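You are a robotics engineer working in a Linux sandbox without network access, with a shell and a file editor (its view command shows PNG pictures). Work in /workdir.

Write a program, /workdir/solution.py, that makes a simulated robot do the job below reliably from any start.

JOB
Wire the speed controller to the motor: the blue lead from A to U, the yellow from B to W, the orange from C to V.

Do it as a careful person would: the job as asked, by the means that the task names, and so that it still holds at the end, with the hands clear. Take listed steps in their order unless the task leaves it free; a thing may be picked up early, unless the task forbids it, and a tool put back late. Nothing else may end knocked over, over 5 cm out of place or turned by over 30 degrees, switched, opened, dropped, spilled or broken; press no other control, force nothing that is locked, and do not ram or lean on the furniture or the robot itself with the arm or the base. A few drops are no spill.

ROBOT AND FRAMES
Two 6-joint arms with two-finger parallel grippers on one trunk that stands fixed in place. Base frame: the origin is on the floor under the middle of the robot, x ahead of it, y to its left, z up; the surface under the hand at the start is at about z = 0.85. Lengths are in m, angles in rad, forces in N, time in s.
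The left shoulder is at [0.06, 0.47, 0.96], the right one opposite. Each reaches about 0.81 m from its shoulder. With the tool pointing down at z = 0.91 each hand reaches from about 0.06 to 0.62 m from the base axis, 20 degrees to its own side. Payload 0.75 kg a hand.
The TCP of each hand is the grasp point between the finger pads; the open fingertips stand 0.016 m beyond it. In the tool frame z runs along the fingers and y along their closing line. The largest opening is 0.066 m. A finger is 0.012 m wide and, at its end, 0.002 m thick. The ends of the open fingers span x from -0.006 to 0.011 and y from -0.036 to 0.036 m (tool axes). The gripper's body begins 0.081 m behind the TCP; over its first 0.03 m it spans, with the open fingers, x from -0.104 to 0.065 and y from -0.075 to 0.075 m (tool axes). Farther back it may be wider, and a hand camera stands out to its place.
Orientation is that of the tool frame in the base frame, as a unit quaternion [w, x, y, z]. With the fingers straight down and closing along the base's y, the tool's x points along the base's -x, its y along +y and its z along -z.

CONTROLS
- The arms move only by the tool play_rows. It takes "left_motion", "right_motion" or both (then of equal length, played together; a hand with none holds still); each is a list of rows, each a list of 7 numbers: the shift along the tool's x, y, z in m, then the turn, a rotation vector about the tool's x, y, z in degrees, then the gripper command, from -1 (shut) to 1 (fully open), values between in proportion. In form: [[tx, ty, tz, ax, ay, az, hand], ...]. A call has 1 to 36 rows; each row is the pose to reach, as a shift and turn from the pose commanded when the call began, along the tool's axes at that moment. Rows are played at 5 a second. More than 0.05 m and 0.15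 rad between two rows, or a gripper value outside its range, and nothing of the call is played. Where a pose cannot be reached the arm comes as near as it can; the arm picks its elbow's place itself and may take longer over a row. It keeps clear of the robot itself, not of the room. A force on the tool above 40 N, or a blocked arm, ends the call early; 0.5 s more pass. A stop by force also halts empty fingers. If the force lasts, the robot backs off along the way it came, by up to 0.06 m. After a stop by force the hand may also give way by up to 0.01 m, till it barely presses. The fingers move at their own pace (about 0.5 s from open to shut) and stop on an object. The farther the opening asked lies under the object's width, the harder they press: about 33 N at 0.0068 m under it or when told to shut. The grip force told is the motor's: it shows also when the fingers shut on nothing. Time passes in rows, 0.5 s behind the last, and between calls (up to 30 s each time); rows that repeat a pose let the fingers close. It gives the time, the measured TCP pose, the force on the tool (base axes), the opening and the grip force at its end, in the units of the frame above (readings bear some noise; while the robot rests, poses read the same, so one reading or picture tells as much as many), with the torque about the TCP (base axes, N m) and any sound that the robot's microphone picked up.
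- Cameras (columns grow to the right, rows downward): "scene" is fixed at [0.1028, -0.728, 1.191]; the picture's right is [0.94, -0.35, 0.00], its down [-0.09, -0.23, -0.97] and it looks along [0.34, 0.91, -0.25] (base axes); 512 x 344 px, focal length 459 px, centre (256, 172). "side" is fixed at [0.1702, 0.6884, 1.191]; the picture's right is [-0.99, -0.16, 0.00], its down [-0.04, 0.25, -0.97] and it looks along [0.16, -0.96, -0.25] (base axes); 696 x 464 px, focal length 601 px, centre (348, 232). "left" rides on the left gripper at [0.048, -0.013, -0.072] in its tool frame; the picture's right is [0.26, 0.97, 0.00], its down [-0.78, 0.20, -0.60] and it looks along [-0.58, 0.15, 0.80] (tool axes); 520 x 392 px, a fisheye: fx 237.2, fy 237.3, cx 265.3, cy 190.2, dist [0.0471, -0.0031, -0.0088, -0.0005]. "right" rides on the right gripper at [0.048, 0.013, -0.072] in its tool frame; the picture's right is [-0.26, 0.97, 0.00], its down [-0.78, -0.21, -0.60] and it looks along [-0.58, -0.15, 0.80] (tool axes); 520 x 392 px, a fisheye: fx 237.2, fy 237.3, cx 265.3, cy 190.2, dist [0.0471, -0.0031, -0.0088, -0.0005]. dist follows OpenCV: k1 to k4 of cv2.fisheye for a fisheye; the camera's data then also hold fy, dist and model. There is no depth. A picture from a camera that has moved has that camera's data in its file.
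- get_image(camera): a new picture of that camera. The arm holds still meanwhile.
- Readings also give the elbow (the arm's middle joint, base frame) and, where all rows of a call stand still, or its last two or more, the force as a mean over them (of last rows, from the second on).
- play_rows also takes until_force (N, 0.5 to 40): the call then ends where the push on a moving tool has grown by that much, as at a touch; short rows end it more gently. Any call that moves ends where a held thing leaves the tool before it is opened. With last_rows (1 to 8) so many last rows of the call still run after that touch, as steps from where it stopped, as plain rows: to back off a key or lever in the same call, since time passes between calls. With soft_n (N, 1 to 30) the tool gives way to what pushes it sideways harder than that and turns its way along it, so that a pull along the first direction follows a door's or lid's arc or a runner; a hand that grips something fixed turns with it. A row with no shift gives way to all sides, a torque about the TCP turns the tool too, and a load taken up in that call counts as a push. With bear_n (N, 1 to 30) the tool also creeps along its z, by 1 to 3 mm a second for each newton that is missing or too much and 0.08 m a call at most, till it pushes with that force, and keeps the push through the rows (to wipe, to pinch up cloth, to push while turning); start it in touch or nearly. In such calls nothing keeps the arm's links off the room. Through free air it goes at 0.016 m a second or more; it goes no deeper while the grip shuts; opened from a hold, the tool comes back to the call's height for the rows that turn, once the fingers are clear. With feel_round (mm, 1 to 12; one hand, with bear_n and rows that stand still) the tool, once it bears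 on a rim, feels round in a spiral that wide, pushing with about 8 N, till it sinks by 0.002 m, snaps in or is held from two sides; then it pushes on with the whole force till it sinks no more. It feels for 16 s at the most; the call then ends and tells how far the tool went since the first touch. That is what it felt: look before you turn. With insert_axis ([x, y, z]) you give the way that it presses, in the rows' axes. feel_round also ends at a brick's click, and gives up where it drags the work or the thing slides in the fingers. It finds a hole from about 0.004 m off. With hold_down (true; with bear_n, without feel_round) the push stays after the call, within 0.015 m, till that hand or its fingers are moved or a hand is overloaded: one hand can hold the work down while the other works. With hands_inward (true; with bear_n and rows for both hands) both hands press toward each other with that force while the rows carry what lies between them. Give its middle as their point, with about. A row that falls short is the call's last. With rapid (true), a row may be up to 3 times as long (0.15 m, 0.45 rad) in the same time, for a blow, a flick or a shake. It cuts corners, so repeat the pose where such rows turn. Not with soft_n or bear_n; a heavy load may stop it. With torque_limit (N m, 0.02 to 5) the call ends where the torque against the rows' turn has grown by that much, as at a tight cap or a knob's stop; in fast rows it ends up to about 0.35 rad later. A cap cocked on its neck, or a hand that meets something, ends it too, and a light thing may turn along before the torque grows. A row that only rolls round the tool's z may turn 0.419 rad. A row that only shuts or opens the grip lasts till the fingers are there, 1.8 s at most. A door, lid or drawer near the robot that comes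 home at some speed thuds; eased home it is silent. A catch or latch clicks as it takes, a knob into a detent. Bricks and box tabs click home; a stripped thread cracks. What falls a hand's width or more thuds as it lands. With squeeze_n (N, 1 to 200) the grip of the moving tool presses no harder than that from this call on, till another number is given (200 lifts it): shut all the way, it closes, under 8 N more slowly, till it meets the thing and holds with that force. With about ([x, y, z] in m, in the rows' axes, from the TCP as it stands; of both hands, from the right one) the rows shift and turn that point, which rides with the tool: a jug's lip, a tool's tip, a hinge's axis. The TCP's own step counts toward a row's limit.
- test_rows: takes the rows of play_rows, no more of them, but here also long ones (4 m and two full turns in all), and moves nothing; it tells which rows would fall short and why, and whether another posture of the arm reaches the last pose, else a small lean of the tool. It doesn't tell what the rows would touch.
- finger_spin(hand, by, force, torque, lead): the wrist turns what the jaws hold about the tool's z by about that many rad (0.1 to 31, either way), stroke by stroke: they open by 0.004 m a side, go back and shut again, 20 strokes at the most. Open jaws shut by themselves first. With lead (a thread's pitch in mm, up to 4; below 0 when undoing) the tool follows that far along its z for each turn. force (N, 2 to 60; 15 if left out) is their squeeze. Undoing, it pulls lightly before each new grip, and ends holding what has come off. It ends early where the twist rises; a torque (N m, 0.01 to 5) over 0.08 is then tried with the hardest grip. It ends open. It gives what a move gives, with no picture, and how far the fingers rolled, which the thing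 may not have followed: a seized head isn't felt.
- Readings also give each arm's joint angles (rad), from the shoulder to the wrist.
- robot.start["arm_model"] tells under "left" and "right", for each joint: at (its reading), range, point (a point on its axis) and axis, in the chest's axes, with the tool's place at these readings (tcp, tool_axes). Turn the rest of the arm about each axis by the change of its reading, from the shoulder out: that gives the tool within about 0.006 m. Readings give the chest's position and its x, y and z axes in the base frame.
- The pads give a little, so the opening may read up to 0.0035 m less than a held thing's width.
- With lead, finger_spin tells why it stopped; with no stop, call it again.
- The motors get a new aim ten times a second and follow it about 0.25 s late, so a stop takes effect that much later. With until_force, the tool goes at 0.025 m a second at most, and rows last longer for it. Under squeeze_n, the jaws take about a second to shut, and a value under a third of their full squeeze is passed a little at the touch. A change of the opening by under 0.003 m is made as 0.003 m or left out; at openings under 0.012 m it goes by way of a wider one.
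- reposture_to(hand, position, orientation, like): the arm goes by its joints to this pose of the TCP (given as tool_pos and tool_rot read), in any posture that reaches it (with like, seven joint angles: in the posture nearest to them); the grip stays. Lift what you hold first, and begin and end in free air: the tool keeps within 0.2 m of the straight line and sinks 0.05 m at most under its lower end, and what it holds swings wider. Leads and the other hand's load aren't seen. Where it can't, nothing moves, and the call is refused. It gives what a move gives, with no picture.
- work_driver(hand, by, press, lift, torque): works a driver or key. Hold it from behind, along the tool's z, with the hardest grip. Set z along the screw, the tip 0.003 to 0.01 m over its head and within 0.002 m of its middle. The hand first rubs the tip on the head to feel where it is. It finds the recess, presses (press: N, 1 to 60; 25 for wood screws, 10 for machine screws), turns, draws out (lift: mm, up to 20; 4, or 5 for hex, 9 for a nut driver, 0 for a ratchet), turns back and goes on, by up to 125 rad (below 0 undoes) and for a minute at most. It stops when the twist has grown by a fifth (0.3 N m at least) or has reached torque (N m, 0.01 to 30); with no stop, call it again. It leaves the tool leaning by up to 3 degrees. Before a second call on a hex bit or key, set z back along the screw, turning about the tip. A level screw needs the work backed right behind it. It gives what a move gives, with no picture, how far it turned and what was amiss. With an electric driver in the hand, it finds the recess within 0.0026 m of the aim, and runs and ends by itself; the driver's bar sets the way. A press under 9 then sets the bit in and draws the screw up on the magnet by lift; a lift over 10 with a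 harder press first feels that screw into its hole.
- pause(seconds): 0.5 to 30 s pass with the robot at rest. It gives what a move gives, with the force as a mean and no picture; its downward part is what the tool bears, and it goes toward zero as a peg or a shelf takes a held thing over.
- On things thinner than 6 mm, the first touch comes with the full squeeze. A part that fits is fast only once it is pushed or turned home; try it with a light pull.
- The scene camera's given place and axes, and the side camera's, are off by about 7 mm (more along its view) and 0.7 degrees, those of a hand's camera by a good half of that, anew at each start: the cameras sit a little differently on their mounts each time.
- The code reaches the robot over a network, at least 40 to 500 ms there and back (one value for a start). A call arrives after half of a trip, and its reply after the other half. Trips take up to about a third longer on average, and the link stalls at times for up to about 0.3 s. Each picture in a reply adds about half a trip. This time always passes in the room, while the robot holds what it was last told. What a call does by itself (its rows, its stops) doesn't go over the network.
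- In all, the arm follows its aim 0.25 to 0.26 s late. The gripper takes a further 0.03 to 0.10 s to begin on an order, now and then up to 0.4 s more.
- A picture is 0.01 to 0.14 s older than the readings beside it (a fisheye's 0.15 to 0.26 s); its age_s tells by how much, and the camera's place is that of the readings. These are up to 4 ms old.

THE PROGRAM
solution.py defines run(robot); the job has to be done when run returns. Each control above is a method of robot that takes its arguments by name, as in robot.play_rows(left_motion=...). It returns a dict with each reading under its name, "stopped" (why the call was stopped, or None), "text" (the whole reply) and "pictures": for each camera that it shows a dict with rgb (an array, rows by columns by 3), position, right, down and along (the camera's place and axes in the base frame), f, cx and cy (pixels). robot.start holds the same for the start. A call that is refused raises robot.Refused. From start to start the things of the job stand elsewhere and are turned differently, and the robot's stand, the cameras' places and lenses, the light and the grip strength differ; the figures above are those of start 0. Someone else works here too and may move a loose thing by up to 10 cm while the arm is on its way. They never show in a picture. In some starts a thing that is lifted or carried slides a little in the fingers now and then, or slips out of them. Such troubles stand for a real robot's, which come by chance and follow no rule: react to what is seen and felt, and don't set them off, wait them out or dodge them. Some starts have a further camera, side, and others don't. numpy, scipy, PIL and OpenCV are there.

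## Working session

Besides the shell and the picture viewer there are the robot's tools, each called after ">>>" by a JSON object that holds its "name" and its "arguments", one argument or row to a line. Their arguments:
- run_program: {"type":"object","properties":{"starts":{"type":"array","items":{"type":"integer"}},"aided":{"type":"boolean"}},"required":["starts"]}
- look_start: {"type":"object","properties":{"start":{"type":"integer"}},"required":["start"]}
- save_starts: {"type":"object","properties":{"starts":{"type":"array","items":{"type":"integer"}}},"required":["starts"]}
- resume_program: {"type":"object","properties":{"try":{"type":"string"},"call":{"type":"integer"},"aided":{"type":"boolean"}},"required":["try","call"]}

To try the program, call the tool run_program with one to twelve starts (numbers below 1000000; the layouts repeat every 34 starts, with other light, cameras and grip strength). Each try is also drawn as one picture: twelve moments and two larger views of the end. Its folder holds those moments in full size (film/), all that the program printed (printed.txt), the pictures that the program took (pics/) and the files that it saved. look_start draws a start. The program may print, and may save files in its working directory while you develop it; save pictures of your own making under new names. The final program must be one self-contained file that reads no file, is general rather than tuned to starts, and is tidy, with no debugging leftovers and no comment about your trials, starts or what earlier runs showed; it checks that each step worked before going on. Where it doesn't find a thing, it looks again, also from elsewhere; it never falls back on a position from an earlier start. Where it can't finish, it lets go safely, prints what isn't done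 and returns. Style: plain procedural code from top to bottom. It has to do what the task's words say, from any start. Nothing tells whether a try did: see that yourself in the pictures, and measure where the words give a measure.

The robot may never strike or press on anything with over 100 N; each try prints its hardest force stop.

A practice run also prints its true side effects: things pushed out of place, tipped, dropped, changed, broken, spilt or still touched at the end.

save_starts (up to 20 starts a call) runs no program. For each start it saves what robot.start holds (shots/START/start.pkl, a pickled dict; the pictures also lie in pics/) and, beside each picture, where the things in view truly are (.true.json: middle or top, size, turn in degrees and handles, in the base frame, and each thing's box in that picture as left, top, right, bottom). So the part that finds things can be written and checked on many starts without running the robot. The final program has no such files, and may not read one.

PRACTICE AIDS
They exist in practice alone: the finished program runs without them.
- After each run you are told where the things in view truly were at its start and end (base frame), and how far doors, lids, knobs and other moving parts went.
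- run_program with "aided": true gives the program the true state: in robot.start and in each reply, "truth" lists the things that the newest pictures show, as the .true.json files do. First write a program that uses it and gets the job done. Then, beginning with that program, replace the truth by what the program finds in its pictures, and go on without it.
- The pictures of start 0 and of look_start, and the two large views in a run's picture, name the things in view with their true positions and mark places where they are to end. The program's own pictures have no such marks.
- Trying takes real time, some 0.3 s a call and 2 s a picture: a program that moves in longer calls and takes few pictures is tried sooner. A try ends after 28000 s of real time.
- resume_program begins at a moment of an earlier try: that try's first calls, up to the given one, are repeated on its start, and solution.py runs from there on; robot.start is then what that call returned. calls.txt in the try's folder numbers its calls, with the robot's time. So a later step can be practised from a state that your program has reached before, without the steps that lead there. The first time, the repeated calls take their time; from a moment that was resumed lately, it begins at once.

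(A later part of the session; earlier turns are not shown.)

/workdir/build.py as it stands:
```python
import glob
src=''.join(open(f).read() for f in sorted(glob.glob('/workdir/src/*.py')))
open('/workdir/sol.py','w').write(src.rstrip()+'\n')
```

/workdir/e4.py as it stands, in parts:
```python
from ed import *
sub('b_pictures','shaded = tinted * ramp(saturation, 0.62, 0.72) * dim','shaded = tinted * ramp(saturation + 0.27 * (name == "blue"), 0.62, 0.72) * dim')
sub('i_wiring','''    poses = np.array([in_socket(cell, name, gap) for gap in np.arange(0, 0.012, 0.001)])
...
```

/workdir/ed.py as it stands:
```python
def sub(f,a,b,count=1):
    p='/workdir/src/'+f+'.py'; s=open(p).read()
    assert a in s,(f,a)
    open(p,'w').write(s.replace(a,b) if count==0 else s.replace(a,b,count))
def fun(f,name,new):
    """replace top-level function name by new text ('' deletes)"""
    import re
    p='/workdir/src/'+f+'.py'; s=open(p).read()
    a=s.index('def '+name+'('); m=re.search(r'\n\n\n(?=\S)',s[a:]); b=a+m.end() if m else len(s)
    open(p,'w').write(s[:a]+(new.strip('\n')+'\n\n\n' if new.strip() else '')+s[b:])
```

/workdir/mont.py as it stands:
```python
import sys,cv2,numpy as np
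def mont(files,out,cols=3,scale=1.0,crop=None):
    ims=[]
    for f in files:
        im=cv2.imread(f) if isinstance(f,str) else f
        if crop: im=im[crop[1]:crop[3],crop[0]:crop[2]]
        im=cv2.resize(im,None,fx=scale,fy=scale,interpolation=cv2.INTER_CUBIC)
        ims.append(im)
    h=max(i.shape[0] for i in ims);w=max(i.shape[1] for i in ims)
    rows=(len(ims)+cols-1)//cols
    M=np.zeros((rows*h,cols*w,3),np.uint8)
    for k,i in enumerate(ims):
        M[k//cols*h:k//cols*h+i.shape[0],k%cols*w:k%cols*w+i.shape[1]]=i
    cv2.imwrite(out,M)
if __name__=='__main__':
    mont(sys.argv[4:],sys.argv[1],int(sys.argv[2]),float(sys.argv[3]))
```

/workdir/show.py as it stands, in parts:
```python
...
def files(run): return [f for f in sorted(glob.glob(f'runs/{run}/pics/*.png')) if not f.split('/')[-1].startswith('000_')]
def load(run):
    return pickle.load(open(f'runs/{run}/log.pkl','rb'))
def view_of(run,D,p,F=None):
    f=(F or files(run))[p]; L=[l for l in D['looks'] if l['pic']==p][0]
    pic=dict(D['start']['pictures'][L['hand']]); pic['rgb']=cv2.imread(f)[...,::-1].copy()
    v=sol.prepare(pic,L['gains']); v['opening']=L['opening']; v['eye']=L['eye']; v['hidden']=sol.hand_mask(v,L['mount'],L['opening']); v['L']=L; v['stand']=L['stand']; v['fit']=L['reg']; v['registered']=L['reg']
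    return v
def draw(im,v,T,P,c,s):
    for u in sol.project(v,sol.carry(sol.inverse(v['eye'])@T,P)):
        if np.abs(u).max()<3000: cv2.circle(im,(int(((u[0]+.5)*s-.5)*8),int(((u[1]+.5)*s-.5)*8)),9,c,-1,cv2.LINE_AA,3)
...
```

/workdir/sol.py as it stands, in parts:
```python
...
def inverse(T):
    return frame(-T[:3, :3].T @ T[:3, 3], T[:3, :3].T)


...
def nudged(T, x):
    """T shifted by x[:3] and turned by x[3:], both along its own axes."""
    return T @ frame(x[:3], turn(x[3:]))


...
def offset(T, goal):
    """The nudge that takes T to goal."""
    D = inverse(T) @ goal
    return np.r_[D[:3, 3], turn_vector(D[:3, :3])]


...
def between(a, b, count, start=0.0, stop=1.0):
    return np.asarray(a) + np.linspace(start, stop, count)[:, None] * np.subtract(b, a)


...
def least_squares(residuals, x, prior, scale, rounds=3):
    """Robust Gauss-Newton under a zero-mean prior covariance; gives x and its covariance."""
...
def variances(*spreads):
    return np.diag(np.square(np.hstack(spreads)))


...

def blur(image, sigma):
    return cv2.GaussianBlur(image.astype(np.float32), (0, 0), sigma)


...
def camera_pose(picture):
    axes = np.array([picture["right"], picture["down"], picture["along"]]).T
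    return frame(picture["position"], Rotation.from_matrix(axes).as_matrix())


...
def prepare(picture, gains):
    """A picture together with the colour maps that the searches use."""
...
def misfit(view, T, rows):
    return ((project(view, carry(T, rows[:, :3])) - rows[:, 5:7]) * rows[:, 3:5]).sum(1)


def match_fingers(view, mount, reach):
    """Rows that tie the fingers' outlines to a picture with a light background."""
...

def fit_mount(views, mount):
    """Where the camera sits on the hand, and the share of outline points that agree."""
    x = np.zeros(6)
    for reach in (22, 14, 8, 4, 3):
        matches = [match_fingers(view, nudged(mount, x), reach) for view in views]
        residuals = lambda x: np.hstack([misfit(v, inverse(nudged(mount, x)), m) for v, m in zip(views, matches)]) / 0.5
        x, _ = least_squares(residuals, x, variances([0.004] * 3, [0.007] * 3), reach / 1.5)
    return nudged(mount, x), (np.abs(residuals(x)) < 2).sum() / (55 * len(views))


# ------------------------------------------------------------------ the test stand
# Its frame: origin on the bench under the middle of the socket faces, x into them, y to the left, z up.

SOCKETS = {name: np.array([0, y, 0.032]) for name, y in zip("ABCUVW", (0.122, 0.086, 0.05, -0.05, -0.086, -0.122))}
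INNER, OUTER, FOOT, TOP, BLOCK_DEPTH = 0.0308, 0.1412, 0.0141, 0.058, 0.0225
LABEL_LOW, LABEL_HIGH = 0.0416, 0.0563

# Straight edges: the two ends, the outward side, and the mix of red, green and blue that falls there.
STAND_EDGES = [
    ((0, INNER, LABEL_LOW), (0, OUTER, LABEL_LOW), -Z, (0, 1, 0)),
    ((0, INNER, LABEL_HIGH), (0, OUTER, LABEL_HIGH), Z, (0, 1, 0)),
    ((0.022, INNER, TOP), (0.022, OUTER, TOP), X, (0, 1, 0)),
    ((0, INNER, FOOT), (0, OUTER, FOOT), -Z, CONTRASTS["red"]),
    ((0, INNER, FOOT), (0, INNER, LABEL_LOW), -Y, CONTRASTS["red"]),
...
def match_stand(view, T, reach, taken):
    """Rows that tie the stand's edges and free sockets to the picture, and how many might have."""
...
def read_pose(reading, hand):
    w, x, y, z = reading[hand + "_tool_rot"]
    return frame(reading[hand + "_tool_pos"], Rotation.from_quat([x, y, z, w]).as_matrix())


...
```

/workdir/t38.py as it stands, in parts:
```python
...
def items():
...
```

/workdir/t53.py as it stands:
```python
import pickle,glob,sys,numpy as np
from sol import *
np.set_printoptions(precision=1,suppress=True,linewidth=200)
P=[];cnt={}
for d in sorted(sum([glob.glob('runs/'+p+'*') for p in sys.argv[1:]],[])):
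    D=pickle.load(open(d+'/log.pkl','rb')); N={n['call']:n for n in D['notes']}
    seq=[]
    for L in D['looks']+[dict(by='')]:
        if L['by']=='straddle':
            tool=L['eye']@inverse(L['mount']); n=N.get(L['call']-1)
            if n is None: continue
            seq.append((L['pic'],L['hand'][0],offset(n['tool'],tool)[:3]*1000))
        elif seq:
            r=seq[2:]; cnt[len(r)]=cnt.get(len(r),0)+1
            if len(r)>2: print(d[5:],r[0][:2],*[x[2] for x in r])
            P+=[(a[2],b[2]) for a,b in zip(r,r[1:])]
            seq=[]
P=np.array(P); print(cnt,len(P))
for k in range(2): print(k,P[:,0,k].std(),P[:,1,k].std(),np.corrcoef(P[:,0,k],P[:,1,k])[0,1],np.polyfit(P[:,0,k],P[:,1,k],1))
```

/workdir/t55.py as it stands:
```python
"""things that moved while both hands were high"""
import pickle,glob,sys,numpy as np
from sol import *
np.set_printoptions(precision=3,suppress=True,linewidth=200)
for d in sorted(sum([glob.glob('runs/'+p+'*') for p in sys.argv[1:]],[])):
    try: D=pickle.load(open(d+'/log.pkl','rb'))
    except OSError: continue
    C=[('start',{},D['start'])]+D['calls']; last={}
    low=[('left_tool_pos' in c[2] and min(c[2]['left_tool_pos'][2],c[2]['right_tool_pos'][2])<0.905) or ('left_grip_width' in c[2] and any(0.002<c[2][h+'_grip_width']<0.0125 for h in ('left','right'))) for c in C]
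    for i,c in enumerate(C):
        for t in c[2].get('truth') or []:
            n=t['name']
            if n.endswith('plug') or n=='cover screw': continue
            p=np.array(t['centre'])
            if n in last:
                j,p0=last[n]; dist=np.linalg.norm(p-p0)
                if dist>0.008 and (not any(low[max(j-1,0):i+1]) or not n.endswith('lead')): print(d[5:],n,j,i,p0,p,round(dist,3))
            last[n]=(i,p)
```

```bash
cd /workdir && python3 br.py 026; python3 t53.py 026 | tail -3 | head -1; python3 t55.py 026 | grep -v "spare battery pack" | head
```

```text
026_start42 |p8 l(-44,-85,-18) >(-65,-8) |p15 r(-77,-177,-40) U ~-2 +1 |p27 l(-47,12,-5) A ~-2 +3 |p38 yellow (33,302,7 -8d) (19,206,7 -8d) EXTRA VIEWS 6 l(19,206,-8) >(-127,20) |p49 l(-115,178,29) B ~~~-2 +2 |p65 r(-125,-3,-41) W ~-2 {NOT INSIDE} ~-2 +1 |p83 {DRAW OUT (-49,69,8 10d)} {shut on 0.0018} |p88 l(-110,55,-11) >(-127,11) |p95 l(-99,138,11) C ~+2 +0 |p106 r(-107,-40,-39) V {unreg r 0.41/39 s0} ~-2 +3 |p118 END 708s real 1436 cpu 70
026_start59 |p8 l(-54,-90,-35) >(-108,5) |p15 r(-122,-148,-33) U ~-2 +2 |p27 l(-104,17,28) {refind failed 0.003 0.42} {refind failed 0.003 0.12} {shut on 0.0026} {PICK FAILED} |p33 l(-74,32,24) A {unreg r 0.20/106 s0} ~-2 +2 |p45 l(-68,148,15) >(-117,-40) {gap U 0.6 close} |p53 l(-144,111,36) B ~-2 +1 |p65 r(-114,-53,-53) W {STAND JUMP [ -9.3 -2.2 -25.6]} {unreg l 0.02/42 s0} ~-2 -3 {NOT SEATED} |p77 {DRAW OUT (-19,-53,6 18d)} {shut on 0.0017} |p82 r(-44,-53,17) {refind failed 0.003 0.12} {refind failed 0.003 0.17} {shut on 0.001} {PICK FAILED} |p88 {DRAW OUT (-39,-32,7 25d)} {slid 0.29>0.60 -1mm} {refind failed 0.003 0.6} {shut on 0.0} |p93 r(-54,-65,10) W {pitched 0.75 0.0109 pitch -0.14} ~-2 +2 |p105 l(-121,104,138) {slid 0.58>0.96 -4mm} >(-126,10) |p112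 l(-155,-37,-145) >(-136,-70) |p119 l(-171,42,-129) C ~-2 +1 |p131 l(-115,-22,-97) >(-127,11) |p138 l(-143,-12,-81) >(-133,-0) |p144 r(-143,-18,-71) {move failed right (-157,7,92 104d) straddle} {PICK FAILED} |p146 r(-142,-18,-70) V ~-2 +3 |p158 END 1001s real 1992 cpu 123
026_start83 |p8 l(-55,-107,-9) >(-66,52) |p15 r(-94,-122,-40) {move failed right (-115,-104,94 140d) straddle} {PICK FAILED} |p17 r(-93,-122,-40) U ~-2 +1 |p29 l(-67,55,16) A {unreg l 0.43/30 s0} ~-2 +1 |p40 l(-71,18,4) >(-118,-49) |p46 l(-88,107,20) B ~-2 +1 |p57 l(-116,-58,-53) >(-114,-61) |p63 r(-117,-67,-32) W ~-2 {NOT INSIDE} ~-2 +1 |p79 orange (-73,94,5 7d) (-50,-13,6 1d) EXTRA VIEWS 4 {DRAW OUT (-50,-13,6 1d)} {slid 0.58>0.79 -11mm} {slid 0.42>0.67 -9mm} {shut on 0.0021} |p86 orange (-76,91,5 -2d) (-105,-13,5 -5d) EXTRA VIEWS 4 l(-76,91,-2) C ~-2 +1 |p99 l(-98,-33,-33) >(-114,-39) {gap W 1.6 close} |p107 r(-117,-46,-30) V ~-2 +2 |p119 END 700s real 1454 cpu 81
026_start1003 |p8 l(-68,-114,-13) >(-66,0) |p15 r(-110,-135,-46) U ~-2 +1 |p27 l(-57,10,-12) A ~-2 +1 |p39 yellow (-36,208,7 -5d) (-47,111,5 -5d) EXTRA VIEWS 4 {DRAW OUT (-47,111,5 -5d)} {shut on 0.0016} |p46 l(-92,113,-12) >(-126,40) |p53 l(-83,171,13) B ~+2 +0 |p64 r(-116,8,-35) W ~-2 +1 |p76 l(-67,70,-17) C ~-2 +1 |p87 r(-93,-25,-22) V {unreg r 0.38/47 s0} >(-116,-27) {NOT SEATED} |p95 r(-120,-37,-46) V {unreg r 0.43/74 s0} >(-122,-40) {NOT SEATED} |p103 r(-125,-42,-49) V {unreg r 0.32/28 s0} ~-2 {NOT INSIDE} {unreg r 0.26/31 s0} {unreg r 0.25/28 s0} ~-2 +1 |p119 END 732s real 1403 cpu 71
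026_start2017 |p12 l(-114,-90,7) >(-75,5) |p18 r(-108,-183,-47) U ~~~~~{unreg r 0.45/29 s0} ~>(-103,-179) {NOT SEATED} |p39 r(-101,-169,-44) U ~~~~-2 +1 |p56 l(-55,29,7) A {unreg r 0.26/70 s0} ~~~-2 +1 |p72 {DRAW OUT (-55,134,8 14d)} {shut on 0.0017} |p77 l(-87,124,9) >(-125,31) |p84 l(-123,148,32) B {unreg r 0.10/48 s0} ~~~-2 +1 |p100 r(-110,3,-28) {unreg r 0.27/49 s0} {unreg r 0.25/52 s0} {unreg r 0.33/30 s0} {unreg r 0.37/30 s0} {unreg r 0.35/34 s0} W ~-2 +2 |p112 {DRAW OUT (-46,45,8 -16d)} {shut on 0.0054} |p117 r(-75,-47,-11) {unreg r 0.30/46 s0} {unreg r 0.27/48 s0} V {unreg l 0.43/35 s0} ~~~~~-2 +3 |p137 l(-106,74,56) C {unreg r 0.38/42 s0} ~-2 +2 |p148 END 1071s real 1957 cpu 90
026_start3031 |p8 l(-122,-86,4) >(-117,-7) |p14 r(-119,-186,-41) U ~+2 +0 |p24 l(-99,43,35) A ~-2 +1 |p35 yellow (14,296,6 30d) (55,205,4 28d) EXTRA VIEWS 4 l(55,205,28) >(-125,11) |p43 l(-135,131,36) B ~~{unreg l 0.41/34 s0} ~-2 +2 |p58 r(-116,-12,-33) W ~-2 +1 |p70 {DRAW OUT (-56,-30,7 23d)} {shut on 0.0018} |p75 l(-92,63,24) C ~-2 +2 |p86 r(-84,-55,-29) V ~-2 +1 |p98 END 646s real 1287 cpu 58
026_start4049 |p8 l(-39,-132,-5) >(-65,-10) |p14 r(-48,-230,-41) U ~+2 +0 |p25 l(-55,-15,-7) A ~-2 +1 |p37 {DRAW OUT (-47,93,6 10d)} {slid 0.40>0.54 -5mm} {refind failed 0.003 0.54} {shut on 0.0018} |p42 l(-110,79,-2) >(-135,41) |p48 l(-96,165,14) B ~-2 +1 |p59 r(-127,23,-36) W ~-2 +1 |p73 r(-60,-73,31) V ~+2 +0 |p83 l(-110,11,38) C ~-2 +1 |p94 END 662s real 1253 cpu 64
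026_start5075 |p8 l(-56,-89,6) >(-75,1) |p14 r(-70,-153,-27) U ~-2 +2 |p26 l(-60,19,3) A ~-2 +2 |p37 l(-77,109,-21) >(-126,31) |p43 l(-109,136,23) B ~-2 +1 |p54 r(-109,1,-23) W ~-2 +2 |p66 {DRAW OUT (-43,48,7 -14d)} {slid 0.62>0.75 -11mm} {shut on 0.0018} |p71 r(-71,-43,-5) V ~-2 +1 |p83 l(-111,77,59) C ~-2 +1 |p95 END 676s real 1369 cpu 69
{2: 49, 1: 36, 4: 2} 55
```

```bash
cd /workdir && sed -n 1,45p runs/026_start2017/trace.txt | cut -c1-170; python3 show.py 026_start2017 2 3 4 5 6 7 -c 3 -s 1
```

```text
[5 p1 7s] camera left [ 93.4 100.  104.8]
[20 p7 31s] camera right [ 97.9 100.   99.4]
[29 p10 54s] find_stand True [397.3  16.6 -42. ]
[34 p12 64s] SURVEY  stand [393.7  20.5 -24.9]
[34 p12 64s]    blue (-114,-90,8 7d) (-104,-185,8 6d)
[34 p12 64s]   pick l (-114,-90,8 7d) (0.26, 0.0) run-up 0
[44 p16 86s]   set down (-75,5,6 0d)
[52 p18 104s] SURVEY  stand [394.8  16.1 -27.7]
[52 p18 104s]    blue (-80,5,7 10d) (-108,-183,7 -47d)
[52 p18 104s]   pick r (-108,-183,7 -47d) (0.26, 0.0) run-up 0
[66 p23 133s]   insert U 0.22 (0.04, -1.3, 0.44, 0.0)
[73 p25 154s]       press True [ 7.3 -0.3 30.2] [11.7 40.3 59.5]
[77 p27 162s]       tip [ 0.3  5.3 -2.3] [-1.1  3.  -4.2] sh 0.71 12 [-7.  -5.2 -0.2]
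[83 p29 174s]       tip [ 0.3  4.  -4.3] [-1.   0.5 -6.6] sh 0.79 12 [-7.4 -5.8  0.5]
[89 p31 186s]       tip [-3.2  6.   4.9] [2.  0.7 0.4] sh 0.65 32 [-3.9 -4.5  0.7]
[95 p33 198s]       tip [-1.8  3.2 -3.1] [-1.  -1.5 -4.6] sh 0.75 10 [-8.3 -7.1  0.1]
[101 p35 210s]       tip [ 0.4  4.4 -5.7] [-1.  -0.5 -6. ] sh 0.71 8 [-6.6 -5.1 -1.8]
[105 p36 217s]       unreg r 0.45/29 s0
[107 p37 222s]       tip [-3.3  3.8  3.7] [-1.  -0.5  1.4] sh 0.67 31 [-4.7 -4.7 -0.1]
[111 p37 232s]   set down (-103,-179,6 -48d)
[116 p37 245s]     NOT SEATED
[120 p39 254s] SURVEY  stand [398.    7.  -26.8]
[120 p39 254s]    blue (-62,23,8 22d) (-101,-169,7 -44d)
[120 p39 254s]   pick r (-101,-169,7 -44d) (0.26, 0.0) run-up 0
[131 p43 277s]   insert U 0.22 (0.04, -1.3, 0.44, 0.0)
[138 p45 297s]       press True [ 7.8 -3.4 30.6] [13.1 38.1 59.6]
[142 p47 305s]       tip [-2.   5.4 -1.4] [-1.1  4.  -4.6] sh 0.77 12 [-7.6 -6.  -0.1]
[148 p49 317s]       tip [-3.   5.6 -5.6] [-1.1  3.  -8. ] sh 0.73 10 [-8.8 -7.5 -0.7]
[154 p51 329s]       tip [-0.3  2.2  1.1] [ 1.  -0.4 -0.2] sh 0.71 31 [-3.9 -4.2 -1. ]
[160 p53 341s]       tip [ 4.8  3.3 -3.5] [ 3.  -0.3 -0.2] sh 0.65 29 [-4.3 -4.1 -0.4]
[162 p53 352s]       push False 5.5F-5,1,-2 7.4F-10,-2,-4 helper [ 0.1  0.  -0. ]
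[164 p54 357s]       push True 4.8F-13,-1,-5 helper [ 0.  -0.  -0.1]
[170 p54 370s]     seated
[174 p56 378s] SURVEY U stand [396.1   6.  -25.8]
[174 p56 378s]    blue (-55,29,7 7d)
[174 p56 378s]   pick l (-55,29,7 7d) (0.26, 0.0) run-up 0
[187 p61 404s]   insert A -0.22 (0.04, 1.3, 0.6, 0.0)
[192 p63 417s]       unreg r 0.26/70 s0
[194 p63 423s]       press True [ 4.6 -2.1 28.9] [14.2 40.9 61. ]
[198 p65 431s]       tip [-1.3 -0.4 -0.7] [ 0.  -0.5 -1. ] sh 1.00 41 [-11.7  11.    4.2]
[204 p67 443s]       tip [-1.2 -3.9 -5.2] [-0.9 -3.9 -5.8] sh 0.98 43 [-8.1  5.5 -0.1]
[210 p69 455s]       tip [ 4.1  0.8 -0.4] [4.  0.2 0.2] sh 0.98 45 [-5.   4.8 -2.1]
[212 p69 465s]       push False 5.5F-4,-2,-6 10.2F-9,-1,-5 helper [-0.   0.1  0. ]
[214 p70 471s]       push True 3.0F-17,3,-2 helper [ 0.2 -0.1 -0.1]
[220 p70 484s]     seated
```

View /workdir/v/a.png

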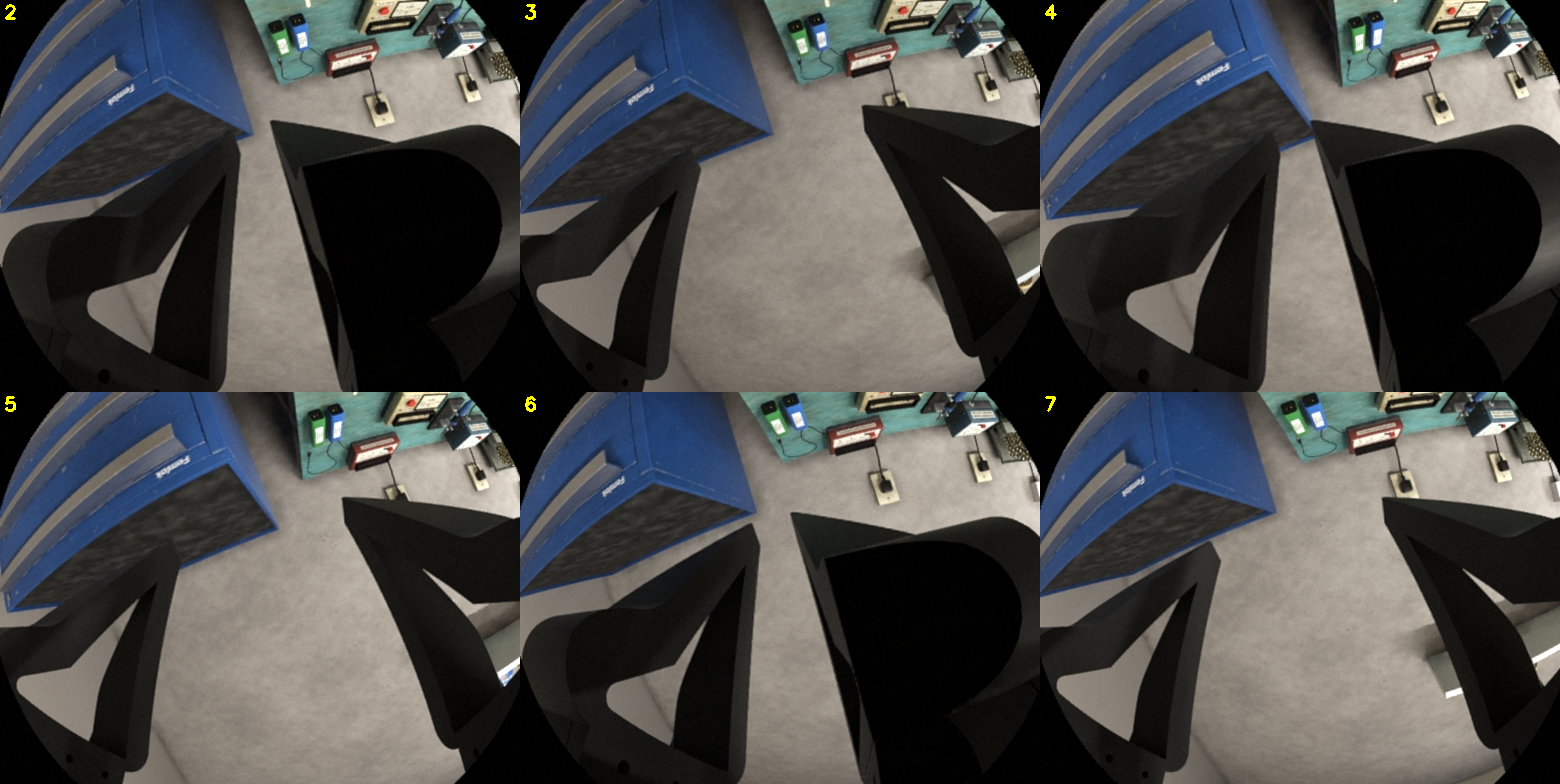

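```bash
cd /workdir && cat > t58.py <<'E'
"""calibration agreement"""
import sys,glob,numpy as np,cv2
from sol import *
import show
np.set_printoptions(precision=1,suppress=True,linewidth=200)
for d in sorted(sum([glob.glob('runs/'+p+'*') for p in sys.argv[1:]],[])):
    run=d[5:]; D=show.load(run); F=show.files(run); k=0; P={'left':[],'right':[]}
    for i,c in enumerate(D['calls'][:40]):
        if c[0]=='get_image':
            prev=D['calls'][i-1]; h=c[1]['camera']
            if len(prev[1].get(h+'_motion',[]))!=3: break
            P[h].append((k,prev[2][h+'_grip_width'])); k+=1
    out=[]
    for h in P:
        m0=inverse(read_pose(D['start'],h))@camera_pose(D['start']['pictures'][h]); V=[]
        for k,o in P[h]:
            pic=dict(D['start']['pictures'][h]); pic['rgb']=cv2.imread(F[k])[...,::-1].copy(); v=prepare(pic,np.ones(3)); v['opening']=o; V.append(v)
        for j in range(0,len(V),2):
            m,a=fit_mount(V[j:j+2],m0); x=offset(m0,m); out.append('%s %.2f %s'%(h[0],a,np.r_[x[:3]*1000,np.degrees(x[3:])]) if len(V)>2 or a<0.85 else '%s %.2f'%(h[0],a))
    print(run,' | '.join(out),flush=True)
E
python3 t58.py 022 023 024 025 026
```

```text
022_start1 l 1.02 | r 1.03
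022_start10 l 1.02 | r 1.03
022_start11 l 1.03 | r 1.03
022_start13 l 1.00 | r 1.01
022_start4 l 1.03 | r 1.03
022_start6 l 1.01 | r 1.01
022_start8 l 1.02 | r 1.03
022_start9 l 1.02 | r 1.02
023_start14 l 0.99 | r 1.03
023_start15 l 1.02 | r 1.03
023_start16 l 1.03 | r 1.02
023_start17 l 1.03 | r 1.02
023_start2 l 1.01 | r 1.02
023_start23 l 1.03 | r 1.03
023_start25 l 1.02 | r 1.02
023_start28 l 1.01 | r 1.02
024_start18 l 1.01 | r 1.03
024_start19 l 1.02 | r 1.02
024_start21 l 1.02 | r 1.03
024_start24 l 1.02 | r 1.02
024_start26 l 1.01 | r 1.03
024_start27 l 1.03 | r 1.03
024_start29 l 1.01 | r 1.01
024_start30 l 1.01 | r 1.03
025_start0 l 1.02 | r 1.02
025_start11 l 1.03 | r 1.03
025_start22 l 1.00 | r 1.02
025_start31 l 1.02 | r 1.02
025_start32 l 1.03 | r 1.03
025_start33 l 0.99 | r 1.02
025_start8 l 1.02 | r 1.02
025_start9 l 1.02 | r 1.02
026_start1003 l 1.01 | r 1.02
026_start2017 l 1.03 | r 0.36 [ 5.4 -2.1 22.8 -0.2 -1.2  0.3] | r 0.36 [ 5.2 -2.  22.9 -0.1 -1.1  0.3] | r 0.80 [ 4.3  3.3 17.8 -0.  -0.2 -0.1]
026_start3031 l 1.02 | r 1.02
026_start4049 l 1.01 | r 1.02
026_start42 l 1.02 | r 1.03
026_start5075 l 1.02 | r 1.03
026_start59 l 1.02 | r 1.03
026_start83 l 1.01 | r 1.02
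```

```bash
cd /workdir && python3 show.py 026_start2017 26 27 31 33 36 53 -f -c 3 -s 1.6 -z 100,20,420,260
```

```text
(no output)
```

View /workdir/v/a.png

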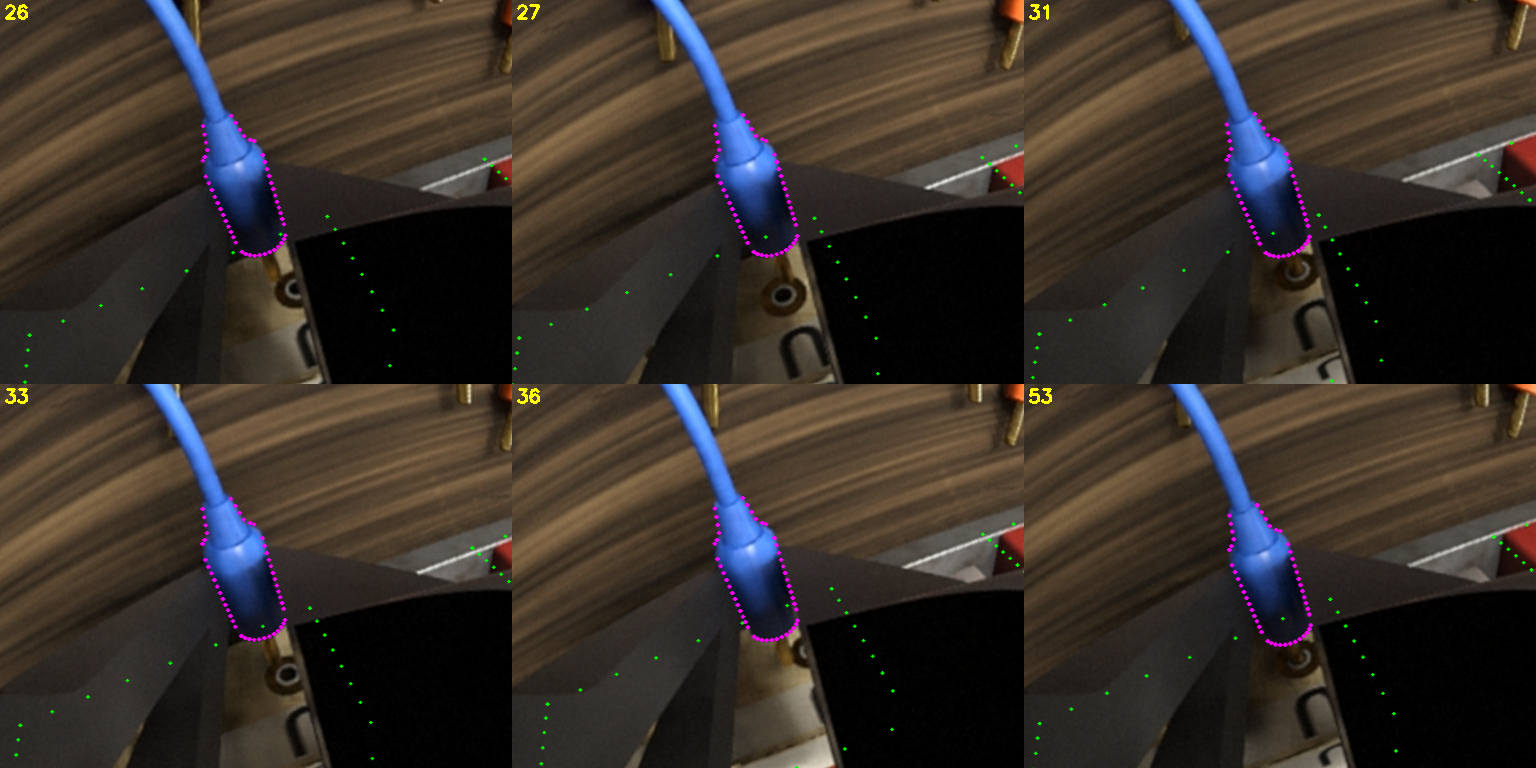

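```bash
cd /workdir && cat > t59.py <<'E'
"""collect calibration views"""
import sys,glob,pickle,numpy as np,cv2
from sol import *
import show
np.set_printoptions(precision=1,suppress=True,linewidth=200)
R=[]
for d in sorted(sum([glob.glob('runs/'+p+'*') for p in sys.argv[1:]],[])):
    run=d[5:]; D=show.load(run); F=show.files(run); k=0; P={'left':[],'right':[]}
    for i,c in enumerate(D['calls'][:40]):
        if c[0]=='get_image':
            prev=D['calls'][i-1]; h=c[1]['camera']
            if len(prev[1].get(h+'_motion',[]))!=3: break
            P[h].append((k,prev[2][h+'_grip_width'])); k+=1
    for h in P:
        m0=inverse(read_pose(D['start'],h))@camera_pose(D['start']['pictures'][h])
        m=[l for l in D['looks'] if l['hand']==h][0]['mount']; meta={k:v for k,v in D['start']['pictures'][h].items() if k!='rgb'}
        for j in range(0,len(P[h]),2): R.append((run,h,m0,m,meta,[(F[k],o) for k,o in P[h][j:j+2]]))
pickle.dump(R,open('t59.pkl','wb'))
for h in ('left','right'):
    x=np.array([offset(r[2],r[3]) for r in R if r[1]==h]); x[:,:3]*=1000; x[:,3:]*=57.3
    print(h,'offset',x.mean(0),x.std(0),np.abs(x).max(0))
    p=np.array([r[2][:3,3] for r in R if r[1]==h])*1000; print(' given',p.mean(0),p.std(0))
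    p=np.array([r[3][:3,3] for r in R if r[1]==h])*1000; print(' fitted',p.mean(0),p.std(0))
    print(np.sort(x[:,2]))
E
python3 t59.py 021 022 023 024 025 026
```

```text
left offset [-0.7  1.9  2.5  0.   0.2  0. ] [2.6 2.9 4.5 0.3 0.2 0.3] [ 6.1  8.1 11.7  0.7  0.7  0.6]
 given [ 48.4 -12.9 -70.9] [0.4 0.2 0.4]
 fitted [ 45.3 -12.8 -70. ] [3.1 2.8 3.9]
[-6.4 -5.8 -5.6 -4.8 -4.5 -3.6 -2.3 -2.2 -0.5  0.6  0.7  1.1  1.2  1.2  1.5  1.6  2.   2.3  2.3  2.4  3.   3.1  3.4  3.5  3.6  3.6  4.   4.6  5.   5.1  5.1  6.3  6.4  6.7  7.1  7.3  9.7  9.9 11.
 11.7]
right offset [ 1.3  1.2  5.3  0.  -0.1 -0. ] [2.4 2.3 5.9 0.2 0.2 0.3] [ 5.6  6.  17.8  0.5  0.6  0.7]
 given [ 48.3  12.8 -72.4] [0.2 0.2 0.2]
 fitted [ 44.   13.  -68.9] [4.3 2.4 4.5]
[-4.4 -4.  -4.  -3.2 -2.4 -2.  -1.7 -1.4 -0.4  0.6  1.9  2.3  2.6  2.7  2.7  3.   3.1  3.2  3.2  3.6  4.2  4.2  5.9  6.3  6.7  7.2  8.1  8.2  8.5  8.6  8.6  8.9  9.4  9.9 10.6 10.8 10.9 11.4 13.7
 17.8 17.8 17.8]
```

```bash
cd /workdir && cat > /tmp/e.py <<'E'
from ed import *
fun('b_pictures','fit_mount','''
def fit_mount(views, mount):
    """Where the camera sits on the hand, and the share of outline points that agree.

    Its given place is least sure along its view, so the fit begins at several depths."""
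    best, prior = (mount, 0), variances(0.004, 0.004, 0.008, [0.007] * 3)
    for depth, across in product((0.004, 0.014, -0.006, 0.024), (0, 0.007, -0.007)):
        x = np.array([0.25 * depth, across, depth, 0, 0, 0])
        for reach in (22, 14, 8, 4, 3):
            matches = [(view, match_fingers(view, nudged(mount, x), reach)) for view in views]
            residuals = lambda x: np.hstack([misfit(v, inverse(nudged(mount, x)), rows) for v, rows in matches]) / 0.5
            x, _ = least_squares(residuals, x, prior, reach / 1.5)
        best = max(best, (nudged(mount, x), (np.abs(residuals(x)) < 2).sum() / (57 * len(views))), key=lambda fit: fit[1])
        if best[1] > GOOD_MOUNT:
            break
    return best
''')
sub('b_pictures','''

def blur(image''','''GOOD_MOUNT = 0.92


def blur(image''')
E
PYTHONPATH=. python3 /tmp/e.py && python3 build.py && cat > t60.py <<'E'
import pickle,sys,time,numpy as np,cv2
from sol import *
np.set_printoptions(precision=1,suppress=True,linewidth=200)
R=pickle.load(open('t59.pkl','rb')); rng=np.random.default_rng(1); bad=0;n=0
for run,h,m0,m,meta,pics in R:
    V=[]
    for f,o in pics:
        v=prepare(dict(meta,rgb=cv2.imread(f)[...,::-1].copy()),np.ones(3)); v['opening']=o; V.append(v)
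    t=time.time(); m1,a=fit_mount(V,m0); x=offset(m0,m1); d=offset(m,m1)
    if '2017' in run or a<0.95 or np.abs(d[:3]).max()>0.0007: print(run,h,'%.2f'%a,x[:3]*1000,x[3:]*57.3,'vs old',d[:3]*1000,'%.1fs'%(time.time()-t))
    if a>0.92:
        for _ in range(3):
            e=rng.normal(size=6)*[0.005,0.005,0.009,0.005,0.005,0.005]+[0,0,0.003,0,0,0]
            m2,a2=fit_mount(V,m1@inverse(nudged(np.eye(4),e))); d=offset(m1,m2); n+=1
            if np.abs(d[:3]).max()>0.002 or a2<0.92: bad+=1; print('   bad',run,h,e[:3]*1000,'%.2f'%a2,d[:3]*1000)
print(bad,n)
E
python3 t60.py
```

```text
   bad 022_start13 left [  7.6  -7.6 -19.2] 0.16 [-6.2  4.1 14.2]
   bad 024_start24 right [-17.7 -10.   -1.8] 0.17 [ 19.4  -0.3 -27.6]
   bad 025_start31 left [11.3 -6.1 -3.8] 0.46 [-0.3 -0.2  1. ]
026_start2017 left 0.99 [-0.3 -0.4 -0.5] [ 0.1  0.3 -0.4] vs old [-0.  0. -0.] 0.1s
026_start2017 right 0.75 [ 4.4  3.4 17.6] [-0.1 -0.3 -0.1] vs old [ 0.1  0.1 -0.2] 1.3s
026_start2017 right 0.68 [ 4.4  3.5 17.6] [-0.1 -0.3 -0.1] vs old [ 0.1  0.2 -0.2] 1.3s
026_start2017 right 0.98 [ 4.3  3.5 17.6] [-0.1 -0.2 -0.1] vs old [-0.   0.2 -0.1] 0.1s
3 240
```

```bash
cd /workdir && grep -n "unreg" runs/026_start2017/trace.txt runs/026_start1003/trace.txt runs/026_start59/trace.txt | cut -c1-100; cat > t61.py <<'E'
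"""t61.py RUN p...: matches of the stand: green agree, red not; mask outline"""
import sys,numpy as np,cv2,show
from sol import *
from mont import mont
ims=[]; s=1.05; args=sys.argv[1:]
for a in args:
    if '_' in a: run=a; D=show.load(run); F=show.files(run); continue
    v=show.view_of(run,D,int(a),F); L=v['L']; T=inverse(v['eye'])@v['stand']
    im=cv2.resize((np.clip(v['rgb'][...,::-1]/255.,0,1)**0.75*255).astype(np.uint8),None,fx=s,fy=s,interpolation=cv2.INTER_CUBIC)
    cs,_=cv2.findContours(cv2.resize(v['hidden'],im.shape[1::-1]).round().astype(np.uint8),cv2.RETR_LIST,cv2.CHAIN_APPROX_NONE); cv2.drawContours(im,cs,-1,(255,255,0),1)
    for a_,b_,_,_ in STAND_EDGES: show.draw(im,v,L['stand'],between(a_,b_,12),(255,0,255),s)
    rows,possible=match_stand(v,T,2.5,L['plugged']); r=np.abs(misfit(v,T,rows))/0.7
    for row,e in zip(rows,r): cv2.circle(im,tuple(int(t) for t in (row[5:7]+.5)*s-.5),2,(0,255,0) if e<1.5 else (0,0,255),-1)
    cv2.putText(im,'%s %.2f %d/%d'%(a,L['reg'],(r<1.5).sum(),possible),(4,18),0,0.6,(0,255,255),2); ims.append(im)
mont(ims,'v/a.png',3)
E
python3 t61.py 026_start2017 27 36 63 102 026_start1003 92 100
```

```text
runs/026_start2017/trace.txt:18:[105 p36 217s]       unreg r 0.45/29 s0
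runs/026_start2017/trace.txt:38:[192 p63 417s]       unreg r 0.26/70 s0
runs/026_start2017/trace.txt:59:[279 p91 607s]       unreg r 0.10/48 s0
runs/026_start2017/trace.txt:70:[314 p101 690s]       unreg r 0.27/49 s0
runs/026_start2017/trace.txt:71:[316 p102 692s]       unreg r 0.25/52 s0
runs/026_start2017/trace.txt:72:[318 p103 696s]       unreg r 0.33/30 s0
runs/026_start2017/trace.txt:73:[321 p104 701s]       unreg r 0.37/30 s0
runs/026_start2017/trace.txt:74:[325 p105 708s]       unreg r 0.35/34 s0
runs/026_start2017/trace.txt:89:[370 p118 827s]       unreg r 0.30/46 s0
runs/026_start2017/trace.txt:90:[372 p119 829s]       unreg r 0.27/48 s0
runs/026_start2017/trace.txt:92:[386 p124 860s]       unreg l 0.43/35 s0
runs/026_start2017/trace.txt:106:[447 p143 1007s]       unreg r 0.38/42 s0
runs/026_start1003/trace.txt:66:[286 p93 558s]       unreg r 0.38/47 s0
runs/026_start1003/trace.txt:73:[309 p101 603s]       unreg r 0.43/74 s0
runs/026_start1003/trace.txt:81:[339 p111 666s]       unreg r 0.32/28 s0
runs/026_start1003/trace.txt:85:[348 p114 684s]       unreg r 0.26/31 s0
runs/026_start1003/trace.txt:86:[350 p115 687s]       unreg r 0.25/28 s0
runs/026_start59/trace.txt:28:[121 p40 216s]       unreg r 0.20/106 s0
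runs/026_start59/trace.txt:53:[223 p72 409s]       unreg l 0.02/42 s0
```

View /workdir/v/a.png

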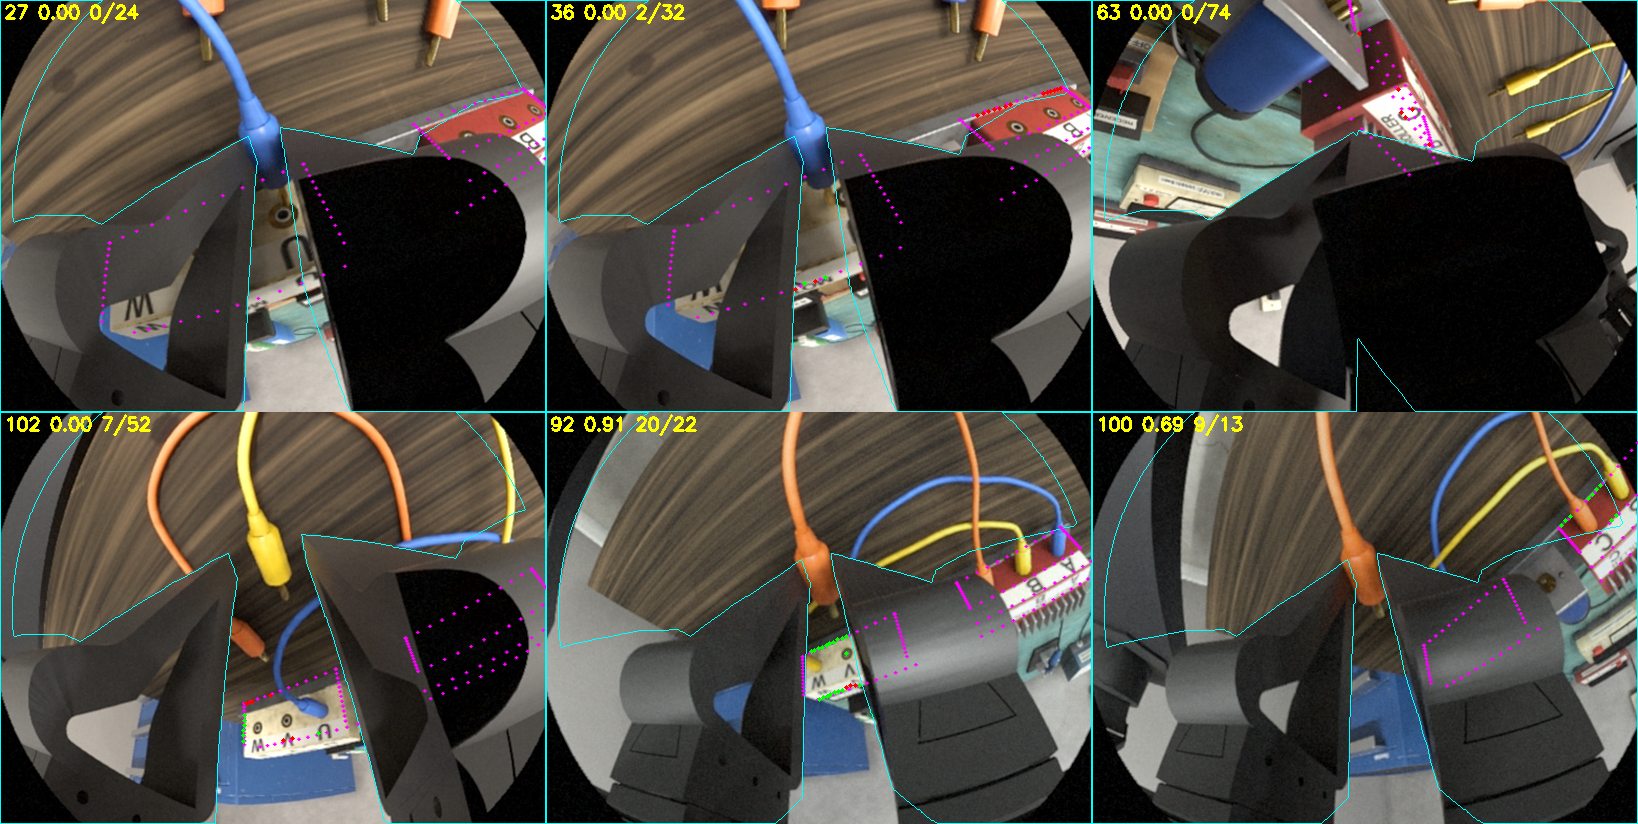

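```bash
cd /workdir && sed -n 46,66p runs/026_start59/trace.txt | cut -c1-170; python3 t61.py 026_start1003 93 101 111 026_start59 70 71 72
```

```text
[195 p63 358s]       push True 2.3F-17,4,-4 helper [-0.  -0.1 -0.1]
[201 p63 369s]     seated
[205 p65 376s] SURVEY UAB stand [506.   50.8  32.6]
[205 p65 376s]    yellow (-114,-53,8 -53d)
[205 p65 376s]   pick r (-114,-53,8 -53d) (0.26, 0.17) run-up 0
[218 p70 396s]   insert W 0.22 (-0.04, -1.3, 0.6, 0.0)
[220 p71 402s]       STAND JUMP [ -9.3  -2.2 -25.6]
[223 p72 409s]       unreg l 0.02/42 s0
[225 p72 413s]       press True [ 4.9 -2.3 23.8] [ 12.2 -41.3  57.9]
[229 p74 420s]       tip [ 6.9 -7.   1.5] [-1.9 -0.9  8.3] sh 0.75 43 [-3.2 -4.2 -1.5]
[231 p74 429s]       push False 2.8F-11,-3,0 4.9F-14,-3,-2 helper [-0.1 -0.  -0.1]
[235 p75 442s]       push False 3.6F-17,-2,-4 9.2F-19,-2,-4 24.4F-19,-2,-4 helper [ -9.    2.8 -27. ]
[241 p75 452s]     NOT SEATED
[246 p77 461s] SURVEY UAB stand [502.1  52.5  56.9]
[246 p77 461s]    yellow (-19,-53,6 18d)
[246 p77 461s]   DRAW OUT (-19,-53,6 18d)
[254 p80 472s]       shut on 0.0017
[257 p80 478s]   drawn True
[262 p82 484s] SURVEY UAB stand [507.4  51.9  67.9]
[262 p82 484s]    yellow (-44,-53,6 17d)
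[262 p82 484s]   pick r (-44,-53,6 17d) (0.26, 0.0) run-up 36
```

View /workdir/v/a.png

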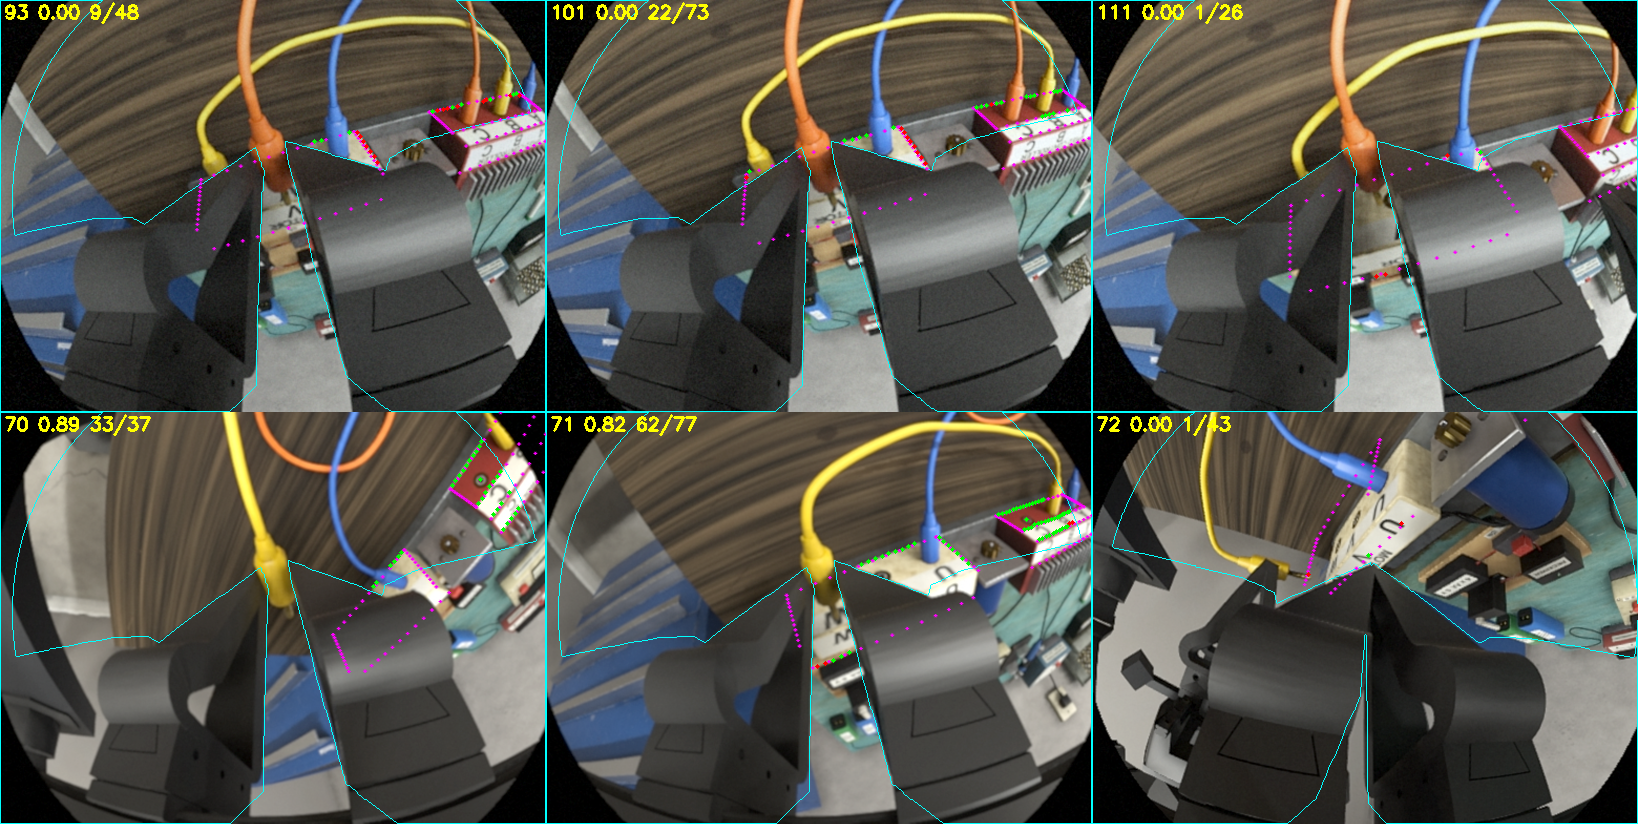

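```bash
cd /workdir && cat > t62.py <<'E'
"""hand silhouettes: per run, hand and opening, the most colourful/bright value over time"""
import sys,glob,pickle,numpy as np,cv2,show
from sol import *
from mont import mont
R=[]
for d in sorted(glob.glob('runs/026*')+glob.glob('runs/025*')):
    run=d[5:]; D=show.load(run); F=show.files(run)
    for h in ('left','right'):
        for lo,hi in ((0.0102,0.0113),(0.024,0.028),(0.064,0.07)):
            Ls=[l for l in D['looks'] if l['hand']==h and lo<l['opening']<hi]
            if len(Ls)<8: continue
            I=np.array([cv2.GaussianBlur(cv2.imread(F[l['pic']]).astype(np.float32)*l['gains'][::-1].astype(np.float32),(0,0),0.8) for l in Ls])
            chroma=(I.max(3)-I.min(3)).max(0); bright=I.max(3).max(0)
            R.append(dict(run=run,hand=h,opening=np.median([l['opening'] for l in Ls]),mount=Ls[0]['mount'],meta={k:v for k,v in D['start']['pictures'][h].items() if k!='rgb'},chroma=chroma.astype(np.uint8),bright=np.clip(bright,0,255).astype(np.uint8)))
pickle.dump(R,open('t62.pkl','wb')); print(len(R))
ims=[np.dstack([np.clip(r['chroma']*6.,0,255).astype(np.uint8),r['bright'],r['bright']]) for r in R if r['run'] in('026_start2017','026_start59')]
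mont([cv2.resize(i,None,fx=0.75,fy=0.75) for i in ims[:12]],'v/a.png',3)
E
python3 t62.py
```

```text
96
```

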